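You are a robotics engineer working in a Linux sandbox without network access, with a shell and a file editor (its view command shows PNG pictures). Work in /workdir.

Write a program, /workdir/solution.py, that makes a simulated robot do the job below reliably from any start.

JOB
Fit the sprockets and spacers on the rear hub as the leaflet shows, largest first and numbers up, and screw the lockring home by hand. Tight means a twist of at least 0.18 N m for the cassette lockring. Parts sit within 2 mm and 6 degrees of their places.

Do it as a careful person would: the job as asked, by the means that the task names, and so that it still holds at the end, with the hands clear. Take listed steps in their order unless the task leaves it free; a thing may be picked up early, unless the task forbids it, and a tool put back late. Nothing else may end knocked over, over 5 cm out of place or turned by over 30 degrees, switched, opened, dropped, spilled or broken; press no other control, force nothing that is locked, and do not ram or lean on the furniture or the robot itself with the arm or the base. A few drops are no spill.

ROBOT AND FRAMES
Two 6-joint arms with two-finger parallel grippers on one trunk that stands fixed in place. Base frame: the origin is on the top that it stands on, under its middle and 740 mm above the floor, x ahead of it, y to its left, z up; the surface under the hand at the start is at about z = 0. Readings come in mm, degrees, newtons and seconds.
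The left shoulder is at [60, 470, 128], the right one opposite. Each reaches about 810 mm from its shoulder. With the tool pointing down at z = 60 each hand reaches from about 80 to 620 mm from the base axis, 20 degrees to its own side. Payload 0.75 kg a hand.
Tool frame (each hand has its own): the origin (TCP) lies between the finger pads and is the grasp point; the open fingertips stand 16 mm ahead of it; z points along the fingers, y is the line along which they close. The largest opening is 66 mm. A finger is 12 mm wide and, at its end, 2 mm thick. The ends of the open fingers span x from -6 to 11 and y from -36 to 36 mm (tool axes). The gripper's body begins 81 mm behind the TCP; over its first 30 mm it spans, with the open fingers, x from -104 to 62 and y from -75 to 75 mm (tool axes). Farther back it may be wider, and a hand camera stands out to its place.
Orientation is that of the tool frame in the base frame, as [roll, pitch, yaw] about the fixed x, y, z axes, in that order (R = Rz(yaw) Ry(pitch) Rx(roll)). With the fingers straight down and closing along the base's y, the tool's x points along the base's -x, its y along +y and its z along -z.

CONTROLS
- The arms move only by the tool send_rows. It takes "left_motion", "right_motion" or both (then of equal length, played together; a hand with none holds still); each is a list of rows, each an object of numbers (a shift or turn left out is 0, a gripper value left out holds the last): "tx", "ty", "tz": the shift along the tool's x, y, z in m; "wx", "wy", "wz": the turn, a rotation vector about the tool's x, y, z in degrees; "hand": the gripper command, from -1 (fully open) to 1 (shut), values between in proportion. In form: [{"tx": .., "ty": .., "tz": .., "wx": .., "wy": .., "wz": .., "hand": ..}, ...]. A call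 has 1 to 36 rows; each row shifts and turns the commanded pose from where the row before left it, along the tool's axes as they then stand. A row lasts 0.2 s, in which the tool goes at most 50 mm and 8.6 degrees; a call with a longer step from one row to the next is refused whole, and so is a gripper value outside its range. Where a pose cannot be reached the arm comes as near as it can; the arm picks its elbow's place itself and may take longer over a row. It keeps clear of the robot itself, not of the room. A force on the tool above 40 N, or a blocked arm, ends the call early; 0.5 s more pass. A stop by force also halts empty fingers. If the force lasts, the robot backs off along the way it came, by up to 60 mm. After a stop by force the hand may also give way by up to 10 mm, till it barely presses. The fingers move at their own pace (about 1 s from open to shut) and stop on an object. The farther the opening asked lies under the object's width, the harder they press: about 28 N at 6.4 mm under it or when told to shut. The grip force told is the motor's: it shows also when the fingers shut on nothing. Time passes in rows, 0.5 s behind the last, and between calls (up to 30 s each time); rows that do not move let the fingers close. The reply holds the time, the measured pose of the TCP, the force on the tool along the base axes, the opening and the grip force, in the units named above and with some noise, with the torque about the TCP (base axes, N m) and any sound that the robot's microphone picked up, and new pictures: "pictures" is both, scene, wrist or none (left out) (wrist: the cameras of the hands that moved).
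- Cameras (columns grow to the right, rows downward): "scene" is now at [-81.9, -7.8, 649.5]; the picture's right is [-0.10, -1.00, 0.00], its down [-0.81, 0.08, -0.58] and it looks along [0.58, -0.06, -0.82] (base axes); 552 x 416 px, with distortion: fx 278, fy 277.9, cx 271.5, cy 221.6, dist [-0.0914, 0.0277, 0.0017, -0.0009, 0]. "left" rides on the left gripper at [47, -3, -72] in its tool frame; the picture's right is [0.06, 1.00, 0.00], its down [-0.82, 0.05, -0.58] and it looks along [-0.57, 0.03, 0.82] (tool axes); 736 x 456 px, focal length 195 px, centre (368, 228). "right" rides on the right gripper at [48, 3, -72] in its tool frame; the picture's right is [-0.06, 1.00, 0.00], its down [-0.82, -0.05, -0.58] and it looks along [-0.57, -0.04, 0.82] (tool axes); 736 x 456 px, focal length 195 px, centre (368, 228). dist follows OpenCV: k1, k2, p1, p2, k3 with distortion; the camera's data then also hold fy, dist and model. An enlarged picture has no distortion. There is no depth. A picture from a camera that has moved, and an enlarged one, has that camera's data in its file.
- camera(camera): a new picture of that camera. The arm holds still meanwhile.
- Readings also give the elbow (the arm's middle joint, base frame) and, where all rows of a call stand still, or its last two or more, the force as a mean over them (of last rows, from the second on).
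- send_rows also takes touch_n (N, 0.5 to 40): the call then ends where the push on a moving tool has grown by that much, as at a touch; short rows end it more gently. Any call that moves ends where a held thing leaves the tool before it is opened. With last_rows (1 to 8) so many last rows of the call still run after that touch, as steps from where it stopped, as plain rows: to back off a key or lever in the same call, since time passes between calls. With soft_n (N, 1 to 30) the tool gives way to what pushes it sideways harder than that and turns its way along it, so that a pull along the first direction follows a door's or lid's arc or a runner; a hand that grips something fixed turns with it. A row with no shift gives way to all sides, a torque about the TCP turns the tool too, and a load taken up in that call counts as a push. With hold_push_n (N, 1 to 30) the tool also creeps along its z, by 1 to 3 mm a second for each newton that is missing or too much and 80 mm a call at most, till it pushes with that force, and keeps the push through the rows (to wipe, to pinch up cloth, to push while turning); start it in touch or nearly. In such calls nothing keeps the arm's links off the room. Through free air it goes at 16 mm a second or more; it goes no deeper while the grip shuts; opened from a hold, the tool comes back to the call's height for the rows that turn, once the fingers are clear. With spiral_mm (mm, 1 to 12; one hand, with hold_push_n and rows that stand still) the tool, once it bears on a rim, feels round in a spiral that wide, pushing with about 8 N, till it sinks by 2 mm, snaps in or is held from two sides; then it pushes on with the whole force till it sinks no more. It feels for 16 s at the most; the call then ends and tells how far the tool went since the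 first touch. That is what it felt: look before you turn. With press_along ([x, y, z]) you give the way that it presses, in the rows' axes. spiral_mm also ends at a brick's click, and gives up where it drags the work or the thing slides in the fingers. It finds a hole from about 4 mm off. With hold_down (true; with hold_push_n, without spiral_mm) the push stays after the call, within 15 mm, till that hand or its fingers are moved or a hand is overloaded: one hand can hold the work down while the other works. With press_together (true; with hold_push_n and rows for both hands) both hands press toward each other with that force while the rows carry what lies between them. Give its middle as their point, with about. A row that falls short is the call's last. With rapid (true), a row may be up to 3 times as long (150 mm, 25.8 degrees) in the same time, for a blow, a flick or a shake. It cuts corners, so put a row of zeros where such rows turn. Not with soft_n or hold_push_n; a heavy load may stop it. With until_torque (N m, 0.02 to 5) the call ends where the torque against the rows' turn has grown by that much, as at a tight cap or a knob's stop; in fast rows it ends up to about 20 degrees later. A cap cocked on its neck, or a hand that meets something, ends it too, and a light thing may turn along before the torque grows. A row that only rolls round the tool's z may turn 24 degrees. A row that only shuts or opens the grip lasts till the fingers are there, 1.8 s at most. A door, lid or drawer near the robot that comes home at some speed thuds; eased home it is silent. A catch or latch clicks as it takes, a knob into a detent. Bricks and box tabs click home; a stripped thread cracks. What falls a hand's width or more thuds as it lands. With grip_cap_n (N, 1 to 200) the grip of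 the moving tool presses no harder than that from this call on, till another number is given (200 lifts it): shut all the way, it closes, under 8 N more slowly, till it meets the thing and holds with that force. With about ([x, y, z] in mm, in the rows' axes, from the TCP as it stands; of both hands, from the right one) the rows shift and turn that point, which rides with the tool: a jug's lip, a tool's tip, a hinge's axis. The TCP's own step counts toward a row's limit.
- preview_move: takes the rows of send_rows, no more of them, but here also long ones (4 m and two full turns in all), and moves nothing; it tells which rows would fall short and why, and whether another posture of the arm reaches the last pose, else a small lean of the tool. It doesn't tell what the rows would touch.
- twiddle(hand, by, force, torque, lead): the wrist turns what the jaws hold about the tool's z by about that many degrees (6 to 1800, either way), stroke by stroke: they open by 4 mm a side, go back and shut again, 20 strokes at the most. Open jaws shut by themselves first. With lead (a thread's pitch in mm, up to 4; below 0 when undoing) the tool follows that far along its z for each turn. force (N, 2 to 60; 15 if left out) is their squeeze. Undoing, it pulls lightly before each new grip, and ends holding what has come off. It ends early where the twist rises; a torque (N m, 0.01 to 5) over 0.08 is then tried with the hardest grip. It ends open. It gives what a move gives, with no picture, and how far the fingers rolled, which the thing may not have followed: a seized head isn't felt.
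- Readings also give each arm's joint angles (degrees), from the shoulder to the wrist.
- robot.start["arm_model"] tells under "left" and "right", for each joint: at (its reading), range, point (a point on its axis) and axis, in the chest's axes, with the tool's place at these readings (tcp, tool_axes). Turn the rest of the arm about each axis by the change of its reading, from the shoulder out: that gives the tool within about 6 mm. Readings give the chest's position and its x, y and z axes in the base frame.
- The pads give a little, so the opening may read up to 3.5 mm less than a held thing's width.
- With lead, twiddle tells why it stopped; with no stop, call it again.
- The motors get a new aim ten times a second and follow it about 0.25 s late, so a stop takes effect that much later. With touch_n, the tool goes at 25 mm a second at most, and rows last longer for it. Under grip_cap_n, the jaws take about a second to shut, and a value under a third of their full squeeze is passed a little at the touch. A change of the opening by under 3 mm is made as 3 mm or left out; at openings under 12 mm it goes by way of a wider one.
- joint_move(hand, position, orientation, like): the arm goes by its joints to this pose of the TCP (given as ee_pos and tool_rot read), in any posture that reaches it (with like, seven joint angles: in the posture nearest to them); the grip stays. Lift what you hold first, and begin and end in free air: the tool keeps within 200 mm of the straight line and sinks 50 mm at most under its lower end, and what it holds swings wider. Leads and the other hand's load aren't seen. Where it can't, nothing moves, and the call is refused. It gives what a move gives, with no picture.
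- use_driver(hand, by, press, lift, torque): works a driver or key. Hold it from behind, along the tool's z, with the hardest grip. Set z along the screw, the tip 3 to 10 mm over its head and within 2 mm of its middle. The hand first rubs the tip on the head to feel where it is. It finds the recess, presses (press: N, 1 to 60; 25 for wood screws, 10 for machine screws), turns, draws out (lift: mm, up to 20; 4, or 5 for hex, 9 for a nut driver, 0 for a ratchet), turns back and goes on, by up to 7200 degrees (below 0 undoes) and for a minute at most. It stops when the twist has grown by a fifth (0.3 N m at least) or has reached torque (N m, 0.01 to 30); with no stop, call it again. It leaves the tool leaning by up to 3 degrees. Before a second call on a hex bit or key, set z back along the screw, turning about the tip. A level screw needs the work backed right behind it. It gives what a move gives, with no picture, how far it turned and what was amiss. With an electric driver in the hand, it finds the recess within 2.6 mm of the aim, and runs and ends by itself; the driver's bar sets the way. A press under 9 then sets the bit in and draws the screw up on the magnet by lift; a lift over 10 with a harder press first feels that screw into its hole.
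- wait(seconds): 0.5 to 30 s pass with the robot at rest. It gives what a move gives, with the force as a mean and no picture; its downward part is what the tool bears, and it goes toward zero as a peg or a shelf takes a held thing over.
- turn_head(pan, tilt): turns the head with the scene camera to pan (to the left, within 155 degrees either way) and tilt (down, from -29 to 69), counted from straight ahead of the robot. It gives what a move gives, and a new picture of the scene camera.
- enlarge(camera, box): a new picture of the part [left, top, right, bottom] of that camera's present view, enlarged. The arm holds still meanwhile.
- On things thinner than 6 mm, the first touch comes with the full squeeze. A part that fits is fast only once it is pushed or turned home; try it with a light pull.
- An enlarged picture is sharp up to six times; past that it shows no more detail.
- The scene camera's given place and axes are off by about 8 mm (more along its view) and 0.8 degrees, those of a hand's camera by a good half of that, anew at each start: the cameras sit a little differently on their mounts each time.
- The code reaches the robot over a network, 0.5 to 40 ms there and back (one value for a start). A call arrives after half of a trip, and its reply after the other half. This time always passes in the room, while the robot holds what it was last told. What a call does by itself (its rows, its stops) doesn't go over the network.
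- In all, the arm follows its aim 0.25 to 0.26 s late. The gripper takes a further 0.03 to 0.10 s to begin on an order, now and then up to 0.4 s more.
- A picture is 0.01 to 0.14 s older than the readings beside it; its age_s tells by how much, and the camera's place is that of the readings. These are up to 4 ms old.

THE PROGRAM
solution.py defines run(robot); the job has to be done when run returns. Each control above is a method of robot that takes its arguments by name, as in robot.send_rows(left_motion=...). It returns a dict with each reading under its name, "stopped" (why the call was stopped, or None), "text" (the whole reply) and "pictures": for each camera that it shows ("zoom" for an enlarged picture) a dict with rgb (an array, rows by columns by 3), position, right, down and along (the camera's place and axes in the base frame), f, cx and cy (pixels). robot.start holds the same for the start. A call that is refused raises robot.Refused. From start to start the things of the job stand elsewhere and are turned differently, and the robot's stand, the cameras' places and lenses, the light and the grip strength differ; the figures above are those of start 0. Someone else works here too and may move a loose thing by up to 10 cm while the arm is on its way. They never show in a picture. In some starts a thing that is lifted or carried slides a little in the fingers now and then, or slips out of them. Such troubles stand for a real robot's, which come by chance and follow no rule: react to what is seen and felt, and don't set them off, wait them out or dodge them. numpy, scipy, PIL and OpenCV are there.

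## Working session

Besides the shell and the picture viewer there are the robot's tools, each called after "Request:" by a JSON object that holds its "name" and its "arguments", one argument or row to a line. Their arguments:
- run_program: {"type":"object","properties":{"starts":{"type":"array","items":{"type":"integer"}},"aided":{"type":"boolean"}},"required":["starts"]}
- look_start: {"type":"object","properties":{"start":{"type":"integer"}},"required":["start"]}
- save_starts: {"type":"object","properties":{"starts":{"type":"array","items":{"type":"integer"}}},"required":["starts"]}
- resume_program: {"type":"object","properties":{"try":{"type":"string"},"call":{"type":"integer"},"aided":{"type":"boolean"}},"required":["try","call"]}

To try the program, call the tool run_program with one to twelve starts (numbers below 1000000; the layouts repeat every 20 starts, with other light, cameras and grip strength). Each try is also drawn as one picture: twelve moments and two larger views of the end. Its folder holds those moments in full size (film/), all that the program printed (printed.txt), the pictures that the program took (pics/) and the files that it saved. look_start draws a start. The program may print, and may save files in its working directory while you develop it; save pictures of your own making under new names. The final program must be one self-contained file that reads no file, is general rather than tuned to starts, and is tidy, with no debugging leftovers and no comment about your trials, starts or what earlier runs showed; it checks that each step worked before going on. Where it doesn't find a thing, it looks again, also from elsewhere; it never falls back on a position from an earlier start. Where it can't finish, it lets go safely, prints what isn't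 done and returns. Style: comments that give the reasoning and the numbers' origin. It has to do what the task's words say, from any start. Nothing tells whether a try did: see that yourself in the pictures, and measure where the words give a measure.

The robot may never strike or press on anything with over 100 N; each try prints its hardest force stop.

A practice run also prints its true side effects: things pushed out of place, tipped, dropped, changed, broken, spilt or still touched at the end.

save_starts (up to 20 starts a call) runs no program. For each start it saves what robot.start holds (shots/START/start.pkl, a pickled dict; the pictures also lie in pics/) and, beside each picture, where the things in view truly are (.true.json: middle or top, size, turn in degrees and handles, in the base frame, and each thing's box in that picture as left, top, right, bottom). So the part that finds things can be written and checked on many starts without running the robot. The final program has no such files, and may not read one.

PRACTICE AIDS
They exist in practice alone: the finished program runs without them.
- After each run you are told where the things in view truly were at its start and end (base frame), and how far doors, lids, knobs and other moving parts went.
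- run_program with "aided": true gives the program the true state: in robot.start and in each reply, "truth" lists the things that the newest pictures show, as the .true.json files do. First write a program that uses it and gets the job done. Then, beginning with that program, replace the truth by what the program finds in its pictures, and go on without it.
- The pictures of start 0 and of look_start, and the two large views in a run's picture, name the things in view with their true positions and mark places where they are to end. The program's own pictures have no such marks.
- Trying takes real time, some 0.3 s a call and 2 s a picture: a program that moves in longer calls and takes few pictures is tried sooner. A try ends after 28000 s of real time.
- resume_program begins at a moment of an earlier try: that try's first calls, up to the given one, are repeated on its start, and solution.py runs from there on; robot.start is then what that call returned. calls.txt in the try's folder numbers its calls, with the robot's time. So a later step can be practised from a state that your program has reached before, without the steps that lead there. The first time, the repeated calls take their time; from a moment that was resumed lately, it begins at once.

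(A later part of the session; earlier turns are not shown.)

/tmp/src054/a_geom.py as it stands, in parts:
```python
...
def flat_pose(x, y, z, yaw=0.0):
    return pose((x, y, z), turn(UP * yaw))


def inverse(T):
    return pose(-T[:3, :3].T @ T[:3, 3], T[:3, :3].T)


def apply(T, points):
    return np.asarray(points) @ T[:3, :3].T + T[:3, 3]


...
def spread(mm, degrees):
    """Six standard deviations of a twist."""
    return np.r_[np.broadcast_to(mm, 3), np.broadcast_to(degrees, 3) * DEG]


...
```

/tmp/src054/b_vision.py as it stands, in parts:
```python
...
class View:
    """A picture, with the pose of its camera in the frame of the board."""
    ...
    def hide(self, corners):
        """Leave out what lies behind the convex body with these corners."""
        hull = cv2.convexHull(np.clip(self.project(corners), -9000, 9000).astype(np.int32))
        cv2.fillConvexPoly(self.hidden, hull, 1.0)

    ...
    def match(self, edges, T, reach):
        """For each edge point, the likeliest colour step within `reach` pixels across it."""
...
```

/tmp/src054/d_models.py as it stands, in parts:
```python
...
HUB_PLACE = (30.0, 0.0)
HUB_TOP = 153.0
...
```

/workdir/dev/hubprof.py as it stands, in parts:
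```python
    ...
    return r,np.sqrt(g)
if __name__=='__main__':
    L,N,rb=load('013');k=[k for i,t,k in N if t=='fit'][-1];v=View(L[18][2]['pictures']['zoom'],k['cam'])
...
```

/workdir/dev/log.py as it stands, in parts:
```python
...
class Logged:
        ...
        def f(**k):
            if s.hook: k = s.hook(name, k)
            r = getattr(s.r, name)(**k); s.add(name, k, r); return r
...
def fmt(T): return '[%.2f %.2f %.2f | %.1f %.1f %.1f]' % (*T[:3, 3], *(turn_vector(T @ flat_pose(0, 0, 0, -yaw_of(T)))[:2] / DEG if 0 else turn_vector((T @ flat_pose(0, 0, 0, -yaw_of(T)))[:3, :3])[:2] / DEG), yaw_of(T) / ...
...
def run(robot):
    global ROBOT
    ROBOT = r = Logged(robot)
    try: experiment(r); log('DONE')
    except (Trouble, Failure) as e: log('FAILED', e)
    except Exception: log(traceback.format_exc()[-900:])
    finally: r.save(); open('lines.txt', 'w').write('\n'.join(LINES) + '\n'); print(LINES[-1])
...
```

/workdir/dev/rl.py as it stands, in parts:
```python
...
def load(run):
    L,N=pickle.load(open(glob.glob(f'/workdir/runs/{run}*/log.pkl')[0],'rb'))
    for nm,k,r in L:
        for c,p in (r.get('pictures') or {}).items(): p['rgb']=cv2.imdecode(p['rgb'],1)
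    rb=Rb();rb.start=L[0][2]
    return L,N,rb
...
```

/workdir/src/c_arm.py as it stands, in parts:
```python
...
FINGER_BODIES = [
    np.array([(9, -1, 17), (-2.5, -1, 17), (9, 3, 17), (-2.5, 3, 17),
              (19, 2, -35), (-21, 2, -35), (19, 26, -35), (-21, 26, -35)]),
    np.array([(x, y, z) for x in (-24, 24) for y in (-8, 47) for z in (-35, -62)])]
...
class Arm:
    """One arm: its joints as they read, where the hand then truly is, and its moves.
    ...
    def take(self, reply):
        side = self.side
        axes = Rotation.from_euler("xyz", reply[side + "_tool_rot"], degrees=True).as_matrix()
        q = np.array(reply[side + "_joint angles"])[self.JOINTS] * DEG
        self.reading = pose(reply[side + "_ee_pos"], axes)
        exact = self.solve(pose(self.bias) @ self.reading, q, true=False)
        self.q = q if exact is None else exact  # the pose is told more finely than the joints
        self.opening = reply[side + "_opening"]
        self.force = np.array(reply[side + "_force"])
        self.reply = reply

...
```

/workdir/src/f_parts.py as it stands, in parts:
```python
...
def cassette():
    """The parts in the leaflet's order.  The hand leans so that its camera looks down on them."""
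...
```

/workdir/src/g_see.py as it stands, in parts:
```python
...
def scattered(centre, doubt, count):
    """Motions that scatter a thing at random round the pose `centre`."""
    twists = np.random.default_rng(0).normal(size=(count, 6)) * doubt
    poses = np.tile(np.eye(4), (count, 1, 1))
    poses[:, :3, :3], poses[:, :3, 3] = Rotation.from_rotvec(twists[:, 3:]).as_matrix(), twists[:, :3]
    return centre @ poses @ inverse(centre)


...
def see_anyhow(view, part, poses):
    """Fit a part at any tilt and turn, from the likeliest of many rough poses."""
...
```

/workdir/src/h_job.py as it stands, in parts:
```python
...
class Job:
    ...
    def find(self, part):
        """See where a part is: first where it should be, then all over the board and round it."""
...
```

```bash
cd /workdir && cat dev/replay.py; grep -n -B2 -A12 "SEATED" runs/055_start12/lines.txt | cut -c1-200 | head -50; sed -n 1,60p runs/055_start15/lines.txt | grep -v station | cut -c1-180
```

```text
# replay(run, upto): plays a logged run into the present code; returns the Job as it stood
exec(open('/workdir/dev/rl.py').read())
exec(open('/workdir/dev/log.py').read().replace('def run(robot)','def run_(robot)'))
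class Stop(BaseException): pass
class Replay:
    def __init__(s,L,upto): s.L=L; s.start=L[0][2]; s.i=0; s.upto=upto; s.Refused=KeyError
    def __getattr__(s,name):
        def f(**k):
            s.i+=1
            if s.i>s.upto or s.L[s.i][0]!=name: raise Stop((s.i,name,s.L[min(s.i,len(s.L)-1)][0]))
            return s.L[s.i][2]
        return f
def replay(run,upto,verbose=True):
    global ROBOT
    L,N,rb=load(run); ROBOT=r=Logged(Replay(L,upto)); r.add=lambda n,k,x,add=r.add:(add(n,k,dict(x,pictures=None)))
    job=Job(r); *stack,ring=job.parts
    init=Trouble.__init__
    def spy(s,*a):
        if verbose: print(len(r.log)-1,a,[f.name for f in traceback.extract_stack()[2:-1]])
        Exception.__init__(s,*a)
    Trouble.__init__=spy
    try:
        job.survey(r.start['pictures']['scene'])
        for p in stack: job.fit(p)
        job.lock(ring)
    except Stop as e: print('stopped',e)
    except Failure as e: print('failure',e)
    return job,L
39- 52 ==  sprocket cluster TRUE (24 7 153 y-12 t44)
40- 57  hub      [30.32 -0.39 153.00 | -0.0 -0.0 0.0] sh 0.21
41: 57  SEATED   [28.91 -0.12 128.22 | 0.5 0.6 0.3] sh 0.15 122
42- 57  anyhow   [35.18 -1.26 149.86 | -6.0 -0.2 -72.9] sh 0.18 False TRUE (24 7 153 y-12 t44)
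43- 61  hub      [30.23 -1.08 153.00 | -0.0 0.0 0.0] sh 0.26
44: 61  SEATED   [29.15 -0.24 135.44 | -0.2 0.6 0.0] sh 0.17 122
45- 61  anyhow   [27.41 2.82 151.89 | -35.0 -25.9 -1.9] sh 0.42 False TRUE (24 7 153 y-12 t44)
46- 64    change [ 86. 272.] 41
47- 64    change [155. 299.] 38
48- 64    change [143. 224.] 22
49- 64    change [ 98. 347.] 0
50- 68  anyhow   [73.40 300.91 64.38 | 50.0 -4.7 20.5] sh 0.06 False TRUE (24 7 153 y-12 t44)
51- 69  anyhow   [102.98 254.42 49.70 | -2.4 40.4 -37.9] sh 0.07 False TRUE (24 7 153 y-12 t44)
52- 73  anyhow   [-50.23 216.63 68.27 | 6.3 -30.0 -40.8] sh 0.13 False TRUE (24 7 153 y-12 t44)
53- 74  anyhow   [-53.13 189.15 87.29 | 2.3 -39.8 -99.7] sh 0.17 False TRUE (24 7 153 y-12 t44)
54- 78  anyhow   [127.94 272.68 69.39 | 23.1 -36.3 9.5] sh 0.09 False TRUE (24 7 153 y-12 t44)
55- 79  anyhow   [143.23 275.50 69.12 | 31.9 -32.4 13.8] sh 0.12 False TRUE (24 7 153 y-12 t44)
56- 83  anyhow   [161.72 211.67 32.26 | -3.2 -6.3 2.5] sh 0.14 False TRUE (24 7 153 y-12 t44)
 16 right calibrated [1.02 1.17 1.12 1.42 1.15 1.48 0.61]
 32 left calibrated [1.23 0.66 1.28 0.47 0.75 1.62 1.06]
 34 ##  sprocket cluster
 37  located  [45.36 175.04 48.43 | -0.1 0.0 0.0] sh 0.81
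 42  held     [45.30 174.51 48.57 | -1.5 -0.0 -0.0] sh 0.80 moved [-0.05 -0.53  0.57 -1.54 -0.02 -0.03] 27.7
 42    grip: depth 0.9 tilt 1.4 27.7
 45  held     [41.90 176.67 171.01 | -1.0 0.7 0.0] sh 0.80 moved [ 0.38  0.13 -0.07  0.02  0.    0.01] 27.7
 48  held     [31.35 -1.07 168.86 | 0.6 -0.2 -2.0] sh 0.79 moved [-0.02 -0.29 -0.    0.04 -0.01 -0.03] 27.7
 48  hub      [30.02 -0.18 153.00 | -0.0 -0.0 -0.1] sh 0.77
 52 RELEASED [-0.82 -0.38]
 52 ==  sprocket cluster TRUE (29 -1 157 y-2 t13)
 57  hub      [30.00 0.00 152.99 | -0.0 -0.0 -0.1] sh 0.81
 57  SEATED   [30.00 0.15 154.14 | -0.2 -0.7 0.1] sh 0.20 122
 57  anyhow   [29.48 -1.10 154.80 | 5.3 -7.6 -2.3] sh 0.36 False TRUE (29 -1 157 y-2 t13)
 61  hub      [30.23 0.20 153.00 | 0.0 -0.0 -0.0] sh 1.00
 61  SEATED   [30.05 0.22 150.08 | 0.3 -0.9 0.2] sh 0.17 122
 61  anyhow   [29.97 -0.64 151.95 | 7.5 -10.0 -2.4] sh 0.86 False TRUE (29 -1 157 y-2 t13)
 64   pressed home [ 31.28   1.39 166.08] [ 6.5 -9.6  7.6]
 65 --  sprocket cluster TRUE (31 -2 157 y-4 t15)
 69  hub      [30.82 0.19 153.00 | 0.0 -0.0 0.0] sh 0.49
 69  SEATED   [30.86 -0.03 151.17 | -0.4 -0.1 0.2] sh 0.19 122
 69  anyhow   [31.27 -0.94 151.75 | 13.5 5.8 -3.6] sh 0.82 False TRUE (31 -2 157 y-4 t15)
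 69   stray grip left [-3.09 -29.90 25.14 | 0.0 147.0 0.0] heading 300 merit -0.8 True
 72  anyhow   [30.35 -1.05 151.97 | 12.4 5.2 -5.3] sh 0.38 False TRUE (31 -2 157 y-4 t15)
 72 TROUBLE the sprocket cluster is not where it seemed to be
 72 --  sprocket cluster TRUE (31 -2 157 y-4 t15)
 75  hub      [31.24 0.33 153.00 | -0.0 0.0 -0.0] sh 0.41
 75  SEATED   [31.32 0.27 151.54 | -0.4 -0.0 0.0] sh 0.20 122
 75  anyhow   [31.04 -0.81 151.59 | 13.5 5.7 -3.6] sh 0.79 False TRUE (31 -2 157 y-4 t15)
 75   stray grip left [-3.09 -29.90 25.14 | 0.0 147.0 0.0] heading 300 merit -0.8 True
 78  anyhow   [31.10 -0.51 151.59 | 13.4 5.6 -3.6] sh 0.80 False TRUE (31 -2 157 y-4 t15)
 81   taken 26.9 [ 5.2 -8.7  0.3] [-0.20 0.01 -0.56 | 0.2 0.1 -0.0]
```

```bash
cd /workdir && sed -n 60,176p runs/055_start4/lines.txt | cut -c1-190
```

```text
114  hub      [30.43 -0.05 152.99 | -0.0 -0.0 -0.3] sh 0.60
114  SEATED   [30.43 -0.18 133.40 | 0.1 0.0 -0.0] sh 1.00 134
114 ##  17-tooth sprocket
118  located  [60.08 -214.74 48.41 | 0.0 0.2 0.1] sh 0.98
126  held     [58.41 -215.11 48.71 | -0.3 0.2 0.5] sh 0.90 moved [-1.68 -0.36  0.71 -0.34  0.17  0.35] 65.0
126    grip: depth -2.5 tilt 0.7 65.0
129  held     [56.98 -217.46 189.06 | -0.9 0.0 0.1] sh 0.71 moved [ 0.34 -0.19  0.18 -0.12 -0.26  0.03] 65.0
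132  held     [29.24 1.51 174.27 | 0.8 -0.4 -1.0] sh 0.64 moved [ 0.08  0.11 -0.38  0.51  0.02  0.02] 65.0
132  hub      [30.61 0.09 153.00 | 0.0 0.0 -0.0] sh 0.85
138   wedged still? 0.11
138 RELEASED [ 2.63 -0.76]
138 ==  17-tooth sprocket TRUE (32 1 153 y-3 t8)
144  hub      [30.91 0.09 153.00 | -0.0 -0.0 -0.0] sh 0.85
144  SEATED   [31.34 0.23 154.30 | -0.3 0.7 0.1] sh 0.14 137
144  anyhow   [33.16 0.44 153.22 | -1.0 7.4 -3.4] sh 0.95 False TRUE (32 1 153 y-3 t8)
155   pressed home [ 30.78  -3.84 155.38] [ -4.9 -11.3   6. ]
156 --  17-tooth sprocket TRUE (31 -2 152 y-8 t21)
160  hub      [30.59 0.18 153.00 | -0.0 -0.0 -0.0] sh 0.79
160  SEATED   [30.57 0.59 151.99 | 0.1 -1.5 -1.0] sh 0.17 137
160  anyhow   [31.88 -1.52 151.68 | 19.6 8.0 -6.7] sh 0.84 False TRUE (31 -2 152 y-8 t21)
160   stray grip right [-6.33 -25.88 14.74 | 0.0 162.0 180.0] heading 285 merit 1.1 True
164  anyhow   [31.89 -1.88 151.27 | 20.0 7.8 -6.7] sh 0.87 False TRUE (31 -2 152 y-8 t21)
171    not settled [1.39 0.3  2.03] [ 3.3  5.6 12.7]
172   taken 0.0 [ 2.4 -0.9  4.8] [3.13 -5.60 -1.34 | 0.5 -0.2 0.5]
173 TROUBLE the fingers are not holding the 17-tooth sprocket
175 --  17-tooth sprocket TRUE (31 -2 152 y-8 t21)
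178  hub      [30.65 0.19 153.00 | -0.0 0.0 -0.1] sh 0.75
178  SEATED   [30.60 0.58 152.27 | -1.1 -1.4 -1.0] sh 0.18 137
178  anyhow   [31.90 -1.56 151.97 | 19.7 7.7 -6.6] sh 0.90 False TRUE (31 -2 152 y-8 t21)
178   stray grip right [-6.33 -25.88 14.74 | 0.0 162.0 180.0] heading 285 merit 1.1 True
181  anyhow   [31.95 -1.70 151.37 | 20.2 7.6 -6.6] sh 0.90 False TRUE (31 -2 152 y-8 t21)
188    not settled [0.96 0.45 2.17] [ 0.2 -0.6 12.9]
189   taken 0.0 [ 2.7 -0.2  8.4] [3.15 -6.68 -1.16 | 0.6 -0.5 0.2]
190 TROUBLE the fingers are not holding the 17-tooth sprocket
192 --  17-tooth sprocket TRUE (31 -1 152 y-8 t20)
195  hub      [30.76 0.35 153.00 | -0.0 0.0 -0.1] sh 0.74
195  SEATED   [30.68 0.66 153.39 | 0.2 -0.2 -0.6] sh 0.14 137
195  anyhow   [32.04 -1.24 151.79 | 18.5 7.7 -6.6] sh 0.92 False TRUE (31 -1 152 y-8 t20)
195   stray grip right [-6.33 -25.88 14.74 | 0.0 162.0 180.0] heading 285 merit 1.1 True
199  anyhow   [32.16 -1.60 151.15 | 19.0 7.7 -6.6] sh 0.86 False TRUE (31 -1 152 y-8 t20)
202    not settled [ 1.28 -0.02  2.22] [ 2.3  5.1 12.1]
203   taken 16.8 [-0.1  0.7 10.8] [0.80 0.41 -1.65 | 0.2 -0.2 0.2]
204 TROUBLE the right arm was stopped: stopped in row 3 (right hand): the held thing left the tool; the commanded pose is now the measured one
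206 --  17-tooth sprocket TRUE (31 -1 152 y-8 t21)
209  hub      [30.66 0.53 153.00 | -0.0 0.0 -0.1] sh 0.73
209  SEATED   [30.78 0.73 154.22 | 0.1 -0.7 -0.5] sh 0.12 137
209  anyhow   [31.92 -1.17 151.86 | 19.6 7.8 -6.9] sh 0.90 False TRUE (31 -1 152 y-8 t21)
209   stray grip right [-6.33 -25.88 14.74 | 0.0 162.0 180.0] heading 285 merit 1.1 True
213  anyhow   [32.23 -1.45 151.32 | 20.0 7.6 -6.8] sh 0.87 False TRUE (31 -1 152 y-8 t21)
216    not settled [0.81 0.41 2.06] [ 3.   7.4 12.5]
217   taken 0.0 [-3.3 -8.4 -2.8] [2.94 -2.96 -1.86 | 0.1 0.1 0.9]
218 TROUBLE the fingers are not holding the 17-tooth sprocket
220 --  17-tooth sprocket TRUE (31 -1 152 y-8 t19)
223  hub      [30.97 0.72 153.00 | -0.0 0.0 -0.1] sh 0.75
223  SEATED   [31.01 0.92 152.48 | -0.7 -0.1 -1.1] sh 0.13 137
223  anyhow   [32.12 -0.81 152.20 | 17.6 6.8 -6.4] sh 0.87 False TRUE (31 -1 152 y-8 t19)
223   stray grip right [-6.33 -25.88 14.74 | 0.0 162.0 180.0] heading 285 merit 1.2 True
227  anyhow   [32.03 -1.19 151.63 | 17.9 6.6 -6.3] sh 0.84 False TRUE (31 -1 152 y-8 t19)
232    not settled [ 0.32 -0.12  1.43] [ 3.1  6.  10.6]
233   taken 17.2 [-0.8 -2.   3.2] [-0.72 0.06 -1.30 | 0.3 -0.3 0.4]
234 TROUBLE the right arm was stopped: stopped in row 4 (right hand): the held thing left the tool; the commanded pose is now the measured one
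236 --  17-tooth sprocket TRUE (31 -1 153 y-8 t18)
239  hub      [30.77 0.55 153.00 | -0.0 0.0 -0.1] sh 0.75
239  SEATED   [30.68 0.62 152.08 | -0.6 -0.1 0.7] sh 0.14 137
239  anyhow   [31.83 -1.32 152.82 | 17.5 3.6 -7.1] sh 0.87 False TRUE (31 -1 153 y-8 t18)
239   stray grip right [-6.33 -25.88 14.74 | 0.0 162.0 180.0] heading 285 merit 1.2 True
243  anyhow   [31.98 -1.51 152.37 | 17.9 3.4 -7.1] sh 0.86 False TRUE (31 -1 153 y-8 t18)
248    not settled [0.12 0.22 1.41] [ 1.2  5.6 14.1]
249   taken 17.0 [-2.9 -5.   5.5] [-0.39 -0.41 -1.53 | -0.0 -0.6 -0.0]
250 TROUBLE the right arm was stopped: stopped in row 5 (right hand): the held thing left the tool; the commanded pose is now the measured one
252 --  17-tooth sprocket TRUE (31 -3 151 y-14 t28)
255  hub      [30.20 -0.08 152.99 | -0.0 0.0 0.1] sh 0.72
255  SEATED   [30.33 0.02 153.54 | -0.4 0.2 0.2] sh 0.15 137
255  anyhow   [31.32 -2.78 151.28 | 26.8 6.9 -11.4] sh 0.90 False TRUE (31 -3 151 y-14 t28)
255   stray grip right [-3.09 -25.88 16.94 | 0.0 147.0 0.0] heading 270 merit 1.0 True
259  anyhow   [30.56 -3.40 154.49 | 13.2 16.0 92.4] sh 0.19 False TRUE (31 -3 151 y-14 t28)
259 TROUBLE the 17-tooth sprocket is not where it seemed to be
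259 --  17-tooth sprocket TRUE (31 -3 151 y-14 t28)
263  hub      [30.30 -0.38 153.00 | -0.0 0.0 0.0] sh 0.73
263  SEATED   [29.85 -0.29 143.18 | 0.3 0.0 -0.1] sh 0.09 137
263  anyhow   [31.37 -2.88 151.72 | 20.1 5.0 -9.5] sh 0.90 False TRUE (31 -3 152 y-11 t21)
263   stray grip right [-6.33 -25.88 14.74 | 0.0 162.0 180.0] heading 285 merit 1.2 True
266  anyhow   [31.25 -3.15 151.57 | 20.4 4.9 -9.4] sh 0.84 False TRUE (31 -3 152 y-11 t21)
268    not settled [0.78 0.05 2.29] [ 1.6  5.  10.4]
269   taken 17.0 [ 2.1  5.1 12.2] [-0.47 -0.44 -2.04 | 0.5 -0.3 0.9]
270 TROUBLE the right arm was stopped: stopped in row 4 (right hand): the held thing left the tool; the commanded pose is now the measured one
272 --  17-tooth sprocket TRUE (31 -9 151 y-27 t27)
275  hub      [30.50 -0.01 153.00 | -0.0 -0.0 -0.0] sh 0.67
275  SEATED   [30.78 0.23 154.59 | 0.5 0.8 0.0] sh 0.12 137
275  anyhow   [31.25 -8.77 150.88 | 27.3 0.2 -109.3] sh 0.83 False TRUE (31 -9 151 y-27 t27)
275   stray grip right [-8.62 25.88 13.34 | 0.0 147.0 180.0] heading 285 merit 1.0 True
278  anyhow   [31.30 -9.13 150.49 | 27.5 -0.3 -24.7] sh 0.89 False TRUE (31 -9 151 y-27 t27)
282    not settled [0.1  0.75 1.32] [ 2.   7.8 12.1]
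283   taken 18.0 [ -4.4 -10.2   1.7] [-1.51 1.47 -1.60 | 0.2 -0.3 -0.2]
285  held     [31.06 -24.74 168.42 | 24.9 -0.9 -30.3] sh 0.87 moved [-1.97 -0.14  1.65 -0.86 -1.46 -4.96] 18.0
289  held     [56.85 -210.56 76.16 | 2.9 1.8 -1.9] sh 0.91 moved [-2.79  2.69 -1.01  2.55  1.85 -1.95] 17.8
291   put back [60.00 -215.00 52.00 | 0.0 0.0 0.0] [-0.33 0.00 1.73 | -0.3 0.2 -0.2]
293 --  17-tooth sprocket TRUE (60 -215 49 y0 t0)
297  located  [59.52 -214.99 48.61 | -0.1 0.3 -0.2] sh 0.98
297   number 0.094 at -1, in view 1.00
305  held     [58.47 -215.26 48.53 | -0.8 0.3 2.6] sh 0.88 moved [-1.05 -0.28  0.53 -0.78  0.32  2.83] 65.0
305    grip: depth -2.0 tilt 1.3 65.0
308  held     [56.17 -217.14 189.09 | -1.1 0.8 2.8] sh 0.74 moved [ 0.    0.07  0.07 -0.09  0.25  0.02] 65.0
310   attempt 
312  held     [27.32 0.44 161.93 | 2.5 -6.8 -0.3] sh 0.72 moved [ 0.01  0.23 -0.06  0.12 -0.22 -0.07] 65.0
312  hub      [30.57 -0.01 152.99 | -0.0 -0.0 0.3] sh 0.70
313   press  [-1.78 -0.10 0.24 | 0.1 -7.7 0.2] [-2.8  0.  -4.   7. ] [-2.8  0.7  8.5]
314   press  [-0.39 0.49 0.07 | -0.2 -7.2 0.8] [ 1.58  0.   -4.    7.  ] [ -6.2 -13.4   5. ]
315   press  [-0.21 0.58 0.07 | -0.5 -6.4 0.6] [ 2.58 -0.11 -4.    6.  ] [-5.2 -9.5  4.2]
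316   press  [1.01 0.47 -5.72 | -0.0 -4.6 -0.0] [ 3.39 -0.33 -4.    4.5 ] [-2.  -8.6 -2.4]
317   press  [0.48 -0.00 -7.02 | -0.1 -0.3 0.3] [ 1.    0.47 -7.    0.  ] [-1.  -0.4 -1.3]
318  held     [30.59 0.24 146.35 | -0.7 1.6 0.8] sh 0.71 moved [-0.42  0.08  0.37 -0.62  1.9   0.55] 64.8
318   on [0.12 0.23 -6.65 | -0.0 1.7 0.8]
322   wedged still? 0.11
322 --  17-tooth sprocket TRUE (30 0 138 y1 t0)
324  hub      [30.92 -0.02 153.00 | -0.0 -0.0 0.2] sh 0.80
324  SEATED   [31.12 -0.06 137.67 | 0.1 0.2 1.4] sh 0.58 137
```

```bash
cd /workdir && cat > dev/hubtest.py <<'E'
import sys,re
exec(open('/workdir/dev/rl.py').read())
exec(open('/workdir/dev/log.py').read().replace('def run(robot)','def run_(robot)'))
def note(*a): pass
def log(*a): pass
from multiprocessing import Pool
def one(run):
    out=[]
    L,N,rb=load(run)
    lines=open(glob.glob(f'/workdir/runs/{run}*/lines.txt')[0]).read().split('\n')
    parts={p.name:p for p in cassette()}
    hub=flat_pose(*HUB_PLACE,HUB_TOP)
    for i,kind,k in N:
        if kind!='fit': continue
        if k['tag']=='hub' and k['share']>.35: hub=flat_pose(*k['pose'][:2,3],HUB_TOP)
        if k['tag']!='SEATED': continue
        head=[l for l in lines if re.match(r'\s*\d+ (==|--) ',l) and int(l.split()[0])<=i][-1]
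        part=[p for n,p in parts.items() if n in head][0]
        if k['share']>(.7 if not part.teeth else .45) : continue
        arm=Arm(rb,part.side); pic=L[i][2]['pictures']['zoom']
        view=View(pic,k['cam'])
        # fingers
        op=L[i][2][part.side+'_opening']; tool=k['cam']@inverse(arm.mount)
        for side in (-1,1):
            for body in FINGER_BODIES: view.hide(apply(tool,(body+[0,op/2,0])*[1,side,1]))
        s='%s %d %s level %s %.2f  %s'%(run,i,part.name[:8],fmt(k['pose']),k['share'],head[head.find('TRUE'):])
        for d in (spread(1.5,(2,2,0)),spread(4,(9,9,0)),spread(7,(25,25,0))):
            t=time.time(); f=see_anyhow(view,part,scattered(hub,d,6000)@hub)
            s+='\n      %s %.2f  %.1fs'%(fmt(f.pose),f.share,time.time()-t)
        out.append(s)
    return '\n'.join(out)
if __name__=='__main__':
    with Pool(4) as p:
        for s in p.map(one,sys.argv[1:]): print(s)
E
nproc; python3 dev/hubtest.py 055_start12 055_start15 055_start4 046_start23 046_start26 046_start33 046_start36 054_start51 2>&1 | cut -c1-170
```

```text
2
multiprocessing.pool.RemoteTraceback: 
"""
Traceback (most recent call last):
  File "/workdir/dev/hubtest.py", line 23, in one
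    op=L[i][2][part.side+'_opening']; tool=k['cam']@inverse(arm.mount)
       ~~~~~~~^^^^^^^^^^^^^^^^^^^^^^
KeyError: 'left_opening'
"""

The above exception was the direct cause of the following exception:

Traceback (most recent call last):
  File "/workdir/dev/hubtest.py", line 34, in <module>
    for s in p.map(one,sys.argv[1:]): print(s)
             ~~~~~^^^^^^^^^^^^^^^^^^
KeyError: 'left_opening'
```

```bash
cd /workdir && sed -i "s/op=L\[i\]\[2\]\[part.side+'_opening'\]/op=[r[part.side+'_opening'] for _,_,r in L[:i+1] if part.side+'_opening' in r][-1]/; s/Pool(4)/Pool(2)/" dev/hubtest.py && python3 dev/hubtest.py 055_start12 055_start15 055_start4 046_start23 046_start26 046_start33 046_start36 054_start51 2>&1 | cut -c1-170
```

```text
055_start12 57 sprocket level [28.91 -0.12 128.22 | 0.5 0.6 0.3] 0.15  TRUE (24 7 153 y-12 t44)
      [33.70 -1.61 151.93 | -6.1 10.5 47.0] 0.16  0.4s
      [35.50 -3.62 154.61 | -9.0 -27.2 -59.5] 0.19  0.4s
      [26.78 0.57 153.10 | -31.7 -25.7 -61.6] 0.29  0.4s
055_start12 61 sprocket level [29.15 -0.24 135.44 | -0.2 0.6 0.0] 0.17  TRUE (24 7 153 y-12 t44)
      [32.60 -3.09 153.71 | 1.8 6.3 8.8] 0.18  0.4s
      [27.56 2.76 152.23 | -34.7 -25.1 -1.4] 0.35  0.4s
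      [27.25 3.29 149.57 | -35.1 -26.9 -2.7] 0.82  0.4s
055_start15 57 sprocket level [30.00 0.15 154.14 | -0.2 -0.7 0.1] 0.20  TRUE (29 -1 157 y-2 t13)
      [29.56 0.22 155.07 | 2.3 -7.0 34.9] 0.25  0.4s
      [29.60 -1.17 154.42 | 4.9 -8.3 -2.2] 0.40  0.4s
      [31.39 1.76 164.15 | 14.3 -11.4 9.0] 0.25  0.4s
055_start15 61 sprocket level [30.05 0.22 150.08 | 0.3 -0.9 0.2] 0.17  TRUE (29 -1 157 y-2 t13)
      [29.97 -0.64 151.95 | 7.5 -10.0 -2.4] 0.85  0.4s
      [29.97 -0.64 151.95 | 7.5 -10.0 -2.4] 0.85  0.4s
      [24.90 -1.96 157.90 | -2.6 17.5 15.5] 0.23  0.4s
055_start15 69 sprocket level [30.86 -0.03 151.17 | -0.4 -0.1 0.2] 0.19  TRUE (31 -2 157 y-4 t15)
      [31.91 -1.73 153.71 | 6.8 9.8 -67.6] 0.32  0.4s
      [33.90 -2.42 157.30 | 17.2 0.2 20.9] 0.28  0.4s
      [42.32 10.66 153.33 | -19.5 39.1 -62.7] 0.24  0.4s
055_start15 75 sprocket level [31.32 0.27 151.54 | -0.4 -0.0 0.0] 0.20  TRUE (31 -2 157 y-4 t15)
      [32.14 -2.50 151.31 | 6.8 0.4 -2.2] 0.28  0.4s
      [31.20 -1.73 156.06 | 9.0 2.5 -132.1] 0.33  0.4s
      [31.04 -0.81 151.59 | 13.5 5.7 -3.6] 0.79  0.4s
055_start15 148 first sp level [30.14 -1.65 137.62 | 0.3 0.2 0.0] 0.24  TRUE (-80 225 50 y0 t0) (-80 157 50 y0 t0) (29 -2 149 y-12 t27)
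      [29.67 -1.15 147.77 | 27.6 -1.8 0.2] 0.75  0.2s
      [29.67 -1.16 147.72 | 27.6 -1.8 5.1] 0.73  0.2s
      [29.65 -1.16 147.72 | 27.7 -1.7 -1.9] 0.74  0.2s
055_start15 156 first sp level [30.79 2.66 154.13 | 0.1 0.3 -0.0] 0.14  TRUE (-80 225 50 y0 t0) (-80 157 50 y0 t0) (30 -3 149 y-12 t33)
      [29.96 -2.16 147.34 | 33.3 1.0 0.2] 0.60  0.2s
      [29.96 -2.17 147.38 | 33.4 1.0 0.4] 0.61  0.2s
      [29.96 -2.17 147.41 | 33.4 0.9 -0.0] 0.61  0.2s
055_start15 306 second s level [31.72 2.41 137.14 | 0.1 0.2 0.0] 0.28  TRUE (-80 225 50 y0 t0) (31 4 150 y-18 t28) (31 1 135 y35 t0)
      [31.27 2.96 148.24 | -26.6 9.6 -0.0] 0.72  0.2s
      [31.27 2.96 148.23 | -26.6 9.6 -0.1] 0.71  0.2s
      [31.26 2.95 148.27 | -26.6 9.7 7.4] 0.74  0.2s
055_start15 332 15-tooth level [29.94 0.57 152.66 | 0.1 -0.4 0.3] 0.22  TRUE (30 0 157 y3 t8)
      [30.17 -0.13 155.93 | -7.5 3.5 2.3] 0.89  0.3s
      [30.17 -0.13 155.92 | -7.5 3.5 2.3] 0.90  0.3s
      [18.06 1.74 158.84 | 57.8 -8.6 -67.0] 0.17  0.3s
055_start15 335 15-tooth level [29.97 0.46 152.02 | -1.2 -1.2 0.5] 0.23  TRUE (30 0 157 y3 t8)
      [30.14 -0.19 155.82 | -7.4 3.4 2.4] 0.91  0.3s
      [30.14 -0.19 155.82 | -7.4 3.4 2.4] 0.92  0.3s
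      [20.10 9.59 150.03 | -45.3 35.3 -92.4] 0.20  0.3s
055_start15 474 third sp level [29.51 2.96 150.24 | -0.2 -0.1 0.0] 0.38  TRUE (30 2 150 y-16 t22) (142 79 17 y102 t128) (31 1 135 y35 t0)
      [30.59 2.23 148.02 | -13.9 -17.6 -0.1] 0.73  0.2s
      [30.59 2.23 148.06 | -14.0 -17.7 -0.2] 0.72  0.2s
      [30.59 2.23 148.05 | -13.9 -17.7 -0.4] 0.72  0.2s
055_start15 487 third sp level [29.41 2.85 149.10 | -0.4 -0.2 -0.0] 0.38  TRUE (30 2 150 y-15 t22) (142 79 17 y102 t128) (31 1 135 y35 t0)
      [30.37 2.24 147.93 | -13.2 -18.4 0.6] 0.74  0.2s
      [30.38 2.26 147.94 | -13.4 -18.4 0.9] 0.74  0.2s
      [30.38 2.25 147.95 | -13.3 -18.5 0.8] 0.76  0.2s
055_start15 559 13-tooth level [31.39 1.37 152.44 | 0.0 -0.6 -0.2] 0.11  TRUE (28 5 152 y0 t22)
      [28.38 4.83 151.26 | -16.7 -15.1 1.8] 0.87  0.3s
      [28.38 4.83 151.24 | -16.7 -15.1 1.8] 0.88  0.3s
      [25.50 5.53 145.07 | 16.6 36.6 -81.5] 0.23  0.3s
055_start4 66 sprocket level [30.33 -0.02 151.51 | -0.3 0.0 0.2] 0.13  TRUE (27 1 157 y3 t14)
      [28.98 0.54 151.87 | -3.3 -13.7 3.5] 0.78  0.4s
      [28.99 0.54 151.87 | -3.3 -13.7 3.5] 0.78  0.4s
      [29.06 -0.02 156.56 | -6.3 -12.7 54.9] 0.32  0.4s
055_start4 144 17-tooth level [31.34 0.23 154.30 | -0.3 0.7 0.1] 0.14  TRUE (32 1 153 y-3 t8)
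      [33.16 0.44 153.21 | -1.0 7.4 -3.4] 0.95  0.3s
      [33.16 0.45 153.22 | -1.0 7.4 -3.4] 0.95  0.3s
      [33.16 0.45 153.21 | -1.0 7.4 -3.4] 0.95  0.3s
055_start4 160 17-tooth level [30.57 0.59 151.99 | 0.1 -1.5 -1.0] 0.17  TRUE (31 -2 152 y-8 t21)
      [31.88 -1.52 151.68 | 19.6 8.0 -6.8] 0.85  0.3s
      [31.88 -1.52 151.69 | 19.6 8.0 -6.7] 0.84  0.3s
      [31.88 -1.53 151.69 | 19.6 8.0 -6.8] 0.84  0.3s
055_start4 178 17-tooth level [30.60 0.58 152.27 | -1.1 -1.4 -1.0] 0.18  TRUE (31 -2 152 y-8 t21)
      [31.90 -1.56 151.96 | 19.8 7.7 -6.6] 0.91  0.3s
      [31.90 -1.56 151.97 | 19.7 7.7 -6.6] 0.90  0.3s
      [31.90 -1.56 151.94 | 19.7 7.7 -6.6] 0.90  0.3s
055_start4 195 17-tooth level [30.68 0.66 153.39 | 0.2 -0.2 -0.6] 0.14  TRUE (31 -1 152 y-8 t20)
      [32.04 -1.25 151.82 | 18.6 7.7 -6.6] 0.92  0.3s
      [32.04 -1.24 151.79 | 18.5 7.7 -6.6] 0.92  0.3s
      [32.03 -1.24 151.79 | 18.6 7.7 -6.6] 0.92  0.3s
055_start4 209 17-tooth level [30.78 0.73 154.22 | 0.1 -0.7 -0.5] 0.12  TRUE (31 -1 152 y-8 t21)
      [31.92 -1.17 151.86 | 19.6 7.8 -6.9] 0.89  0.3s
      [31.92 -1.17 151.86 | 19.6 7.8 -6.9] 0.90  0.3s
      [31.92 -1.17 151.85 | 19.6 7.8 -6.9] 0.90  0.3s
055_start4 223 17-tooth level [31.01 0.92 152.48 | -0.7 -0.1 -1.1] 0.13  TRUE (31 -1 152 y-8 t19)
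      [32.12 -0.81 152.20 | 17.6 6.8 -6.4] 0.87  0.3s
      [32.12 -0.81 152.20 | 17.6 6.8 -6.4] 0.87  0.3s
      [32.12 -0.81 152.20 | 17.6 6.8 -6.3] 0.87  0.3s
055_start4 239 17-tooth level [30.68 0.62 152.08 | -0.6 -0.1 0.7] 0.14  TRUE (31 -1 153 y-8 t18)
      [31.83 -1.32 152.79 | 17.4 3.6 -7.1] 0.88  0.3s
      [31.83 -1.32 152.81 | 17.5 3.6 -7.1] 0.87  0.3s
      [31.83 -1.32 152.81 | 17.5 3.6 -7.1] 0.88  0.3s
055_start4 255 17-tooth level [30.33 0.02 153.54 | -0.4 0.2 0.2] 0.15  TRUE (31 -3 151 y-14 t28)
      [31.32 -2.78 151.27 | 26.8 6.8 -11.4] 0.88  0.3s
      [31.32 -2.78 151.28 | 26.8 6.9 -11.4] 0.90  0.3s
      [31.32 -2.78 151.28 | 26.8 6.8 -96.2] 0.83  0.3s
055_start4 263 17-tooth level [29.85 -0.29 143.18 | 0.3 0.0 -0.1] 0.09  TRUE (31 -3 151 y-14 t28)
      [31.37 -2.88 151.74 | 20.1 4.9 -9.5] 0.89  0.3s
      [31.37 -2.88 151.72 | 20.1 4.9 -9.5] 0.89  0.3s
      [31.37 -2.88 151.72 | 20.1 4.9 -9.5] 0.89  0.3s
055_start4 275 17-tooth level [30.78 0.23 154.59 | 0.5 0.8 0.0] 0.12  TRUE (31 -9 151 y-27 t27)
      [31.25 -8.76 150.79 | 27.2 0.1 -24.6] 0.88  0.3s
      [31.25 -8.77 150.87 | 27.3 0.2 -109.3] 0.82  0.3s
      [31.25 -8.78 150.89 | 27.3 0.2 -109.3] 0.82  0.3s
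055_start4 356 second s level [29.06 -1.56 138.57 | -0.4 0.3 -0.0] 0.26  TRUE (-80 225 50 y0 t0) (31 -2 150 y-32 t28) (30 0 135 y-16 t0)
      [30.87 -0.79 149.14 | -23.5 -6.1 0.7] 0.60  0.2s
      [31.28 -1.72 148.54 | 24.8 14.2 -1.3] 0.69  0.2s
      [31.26 -1.70 148.42 | 24.7 14.1 2.1] 0.71  0.2s
055_start4 366 second s level [31.45 -0.23 136.90 | -0.1 -0.1 0.0] 0.36  TRUE (-80 225 50 y0 t0) (32 -2 150 y-32 t27) (30 0 135 y-16 t0)
      [31.06 -0.79 149.34 | -19.6 -10.7 0.5] 0.61  0.2s
      [31.55 -1.54 148.22 | 21.5 17.4 0.8] 0.74  0.2s
      [31.55 -1.55 148.16 | 21.4 17.5 3.5] 0.73  0.2s
055_start4 393 15-tooth level [30.66 -0.07 149.46 | 0.7 0.5 0.6] 0.22  TRUE (31 0 156 y-1 t20)
      [31.39 -0.42 155.58 | 14.4 13.0 0.1] 0.85  0.3s
      [31.39 -0.42 155.57 | 14.4 13.0 0.1] 0.84  0.3s
      [31.38 -0.42 155.57 | 14.4 13.0 0.1] 0.85  0.3s
055_start4 403 15-tooth level [30.60 0.70 147.62 | -0.4 0.0 0.4] 0.17  TRUE (29 1 157 y1 t8)
      [30.06 1.05 156.52 | 6.5 5.4 1.1] 0.90  0.3s
      [30.06 1.05 156.53 | 6.5 5.5 1.1] 0.90  0.3s
      [30.07 1.05 156.52 | 6.5 5.4 1.1] 0.90  0.3s
055_start4 505 third sp level [32.51 -0.71 152.76 | -0.0 -0.2 -0.0] 0.17  TRUE (33 -5 152 y-20 t20) (30 1 140 y-43 t0) (30 1 135 y-17 t0)
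      [33.10 -4.59 150.65 | 18.1 6.7 0.2] 0.79  0.2s
      [33.10 -4.58 150.58 | 18.0 6.7 1.3] 0.81  0.2s
      [33.10 -4.58 150.62 | 18.0 6.6 -1.7] 0.77  0.2s
055_start4 581 13-tooth level [31.31 1.20 151.34 | -0.0 0.8 -0.2] 0.09  TRUE (34 2 152 y-6 t16)
      [34.69 1.98 152.27 | -1.4 15.9 -6.0] 0.90  0.3s
      [34.69 1.98 152.28 | -1.4 16.0 -6.0] 0.92  0.3s
      [34.69 1.98 152.28 | -1.4 16.0 -6.0] 0.92  0.3s
055_start4 660 collared level [31.48 1.32 147.60 | 0.1 -0.2 -0.3] 0.15  TRUE (32 3 154 y6 t10)
      [32.80 1.91 152.79 | -7.5 6.9 5.0] 0.77  0.3s
      [32.81 1.91 152.72 | -7.4 6.7 5.1] 0.76  0.3s
      [33.78 1.88 149.27 | -4.4 -4.3 6.0] 0.40  0.3s
055_start4 671 collared level [30.87 0.74 149.12 | -0.6 -0.1 1.6] 0.13  TRUE (30 2 155 y5 t1)
      [28.41 0.72 148.40 | -4.8 20.8 -157.2] 0.34  0.3s
      [30.53 -0.09 141.40 | -13.4 -16.7 9.3] 0.25  0.3s
      [27.71 1.76 141.21 | 26.7 29.4 32.8] 0.28  0.3s
055_start4 674 collared level [31.12 1.79 152.23 | 0.4 -1.2 2.3] 0.20  TRUE (30 2 155 y5 t1)
      [28.35 2.45 155.25 | -5.2 -22.1 -79.4] 0.25  0.3s
      [29.16 -0.08 137.66 | -12.0 -8.3 -145.3] 0.26  0.3s
      [30.49 -0.51 134.50 | -10.9 -13.5 145.4] 0.30  0.3s
046_start23 93 first sp level [28.50 2.26 140.01 | -0.1 -0.4 0.0] 0.39  TRUE (-80 225 50 y0 t0) (-80 157 50 y0 t0) (29 2 150 y-20 t17)
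      [28.16 0.99 148.96 | -10.7 -14.2 1.1] 0.69  0.2s
      [28.16 1.00 148.86 | -10.7 -14.0 -1.4] 0.69  0.2s
      [28.17 1.00 148.91 | -10.8 -14.0 -2.0] 0.71  0.2s
046_start26 66 sprocket level [29.96 -0.28 138.06 | 0.9 -0.3 -0.1] 0.12  TRUE (28 0 158 y-6 t10)
      [28.87 -0.65 152.91 | -3.0 -9.8 -5.5] 0.75  0.4s
      [28.87 -0.65 152.90 | -3.0 -9.8 -5.5] 0.75  0.4s
      [28.87 -0.65 152.91 | -3.0 -9.8 -5.5] 0.75  0.4s
046_start26 78 sprocket level [30.18 -0.43 126.72 | -0.4 1.0 -0.2] 0.11  TRUE (30 -1 159 y-8 t2)
      [29.56 -0.88 153.26 | 2.0 -1.3 -7.9] 0.78  0.4s
      [29.56 -0.89 153.28 | 2.0 -1.3 107.8] 0.58  0.4s
      [36.63 2.51 148.49 | -35.6 90.8 -20.7] 0.24  0.4s
046_start33 119 17-tooth level [29.72 0.69 137.25 | 0.2 -0.5 1.2] 0.44  TRUE (30 1 138 y1 t0)
      [29.07 0.75 148.31 | -4.8 -11.4 2.8] 0.22  0.3s
      [17.77 3.67 149.64 | -22.8 15.3 -18.4] 0.12  0.3s
      [14.47 4.21 131.59 | 3.1 22.9 -59.6] 0.13  0.3s
046_start33 225 13-tooth level [29.44 0.89 151.14 | 2.2 -0.3 -0.2] 0.27  TRUE (30 1 151 y0 t10)
      [29.51 0.97 150.84 | 8.3 5.4 0.6] 0.61  0.3s
      [29.51 0.97 150.85 | 8.1 5.3 0.6] 0.62  0.3s
      [21.69 -7.14 152.99 | 32.7 18.2 105.8] 0.15  0.3s
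046_start36 133 17-tooth level [30.43 -0.20 151.69 | 0.3 0.6 0.3] 0.08  TRUE (-34 -113 48 y-87 t151)
      [29.20 0.32 162.14 | -8.4 7.7 -6.7] 0.20  0.3s
      [26.47 1.27 162.35 | -5.4 4.7 13.5] 0.15  0.3s
      [18.19 -11.64 139.77 | 33.8 37.1 52.5] 0.24  0.3s
046_start36 136 17-tooth level [30.67 0.12 150.92 | -0.2 -0.3 0.1] 0.05  TRUE (-34 -113 48 y-87 t151)
      [30.83 -0.82 162.58 | -4.8 12.6 -97.6] 0.23  0.3s
      [25.70 -1.51 167.45 | -1.9 16.2 88.6] 0.15  0.3s
      [20.48 -11.83 139.62 | 34.8 33.9 166.6] 0.19  0.3s
054_start51 162 15-tooth level [31.48 -0.52 145.04 | 0.2 0.3 0.0] 0.06  TRUE (-11 -119 31 y112 t180)
      [30.54 0.00 159.38 | 8.0 -0.8 6.3] 0.16  0.3s
      [34.80 -5.84 144.68 | -35.1 -15.2 130.2] 0.15  0.3s
      [22.53 4.69 137.99 | 42.8 -10.9 -91.2] 0.21  0.3s
054_start51 165 15-tooth level [33.19 -0.19 154.70 | 0.1 -1.4 -0.0] 0.13  TRUE (-11 -119 31 y112 t180)
      [32.81 -0.35 160.21 | 7.6 -12.8 24.6] 0.20  0.3s
      [27.36 -2.85 144.83 | -18.7 24.7 -88.5] 0.18  0.3s
      [20.40 1.20 147.46 | 51.7 -4.7 -76.7] 0.21  0.3s
```

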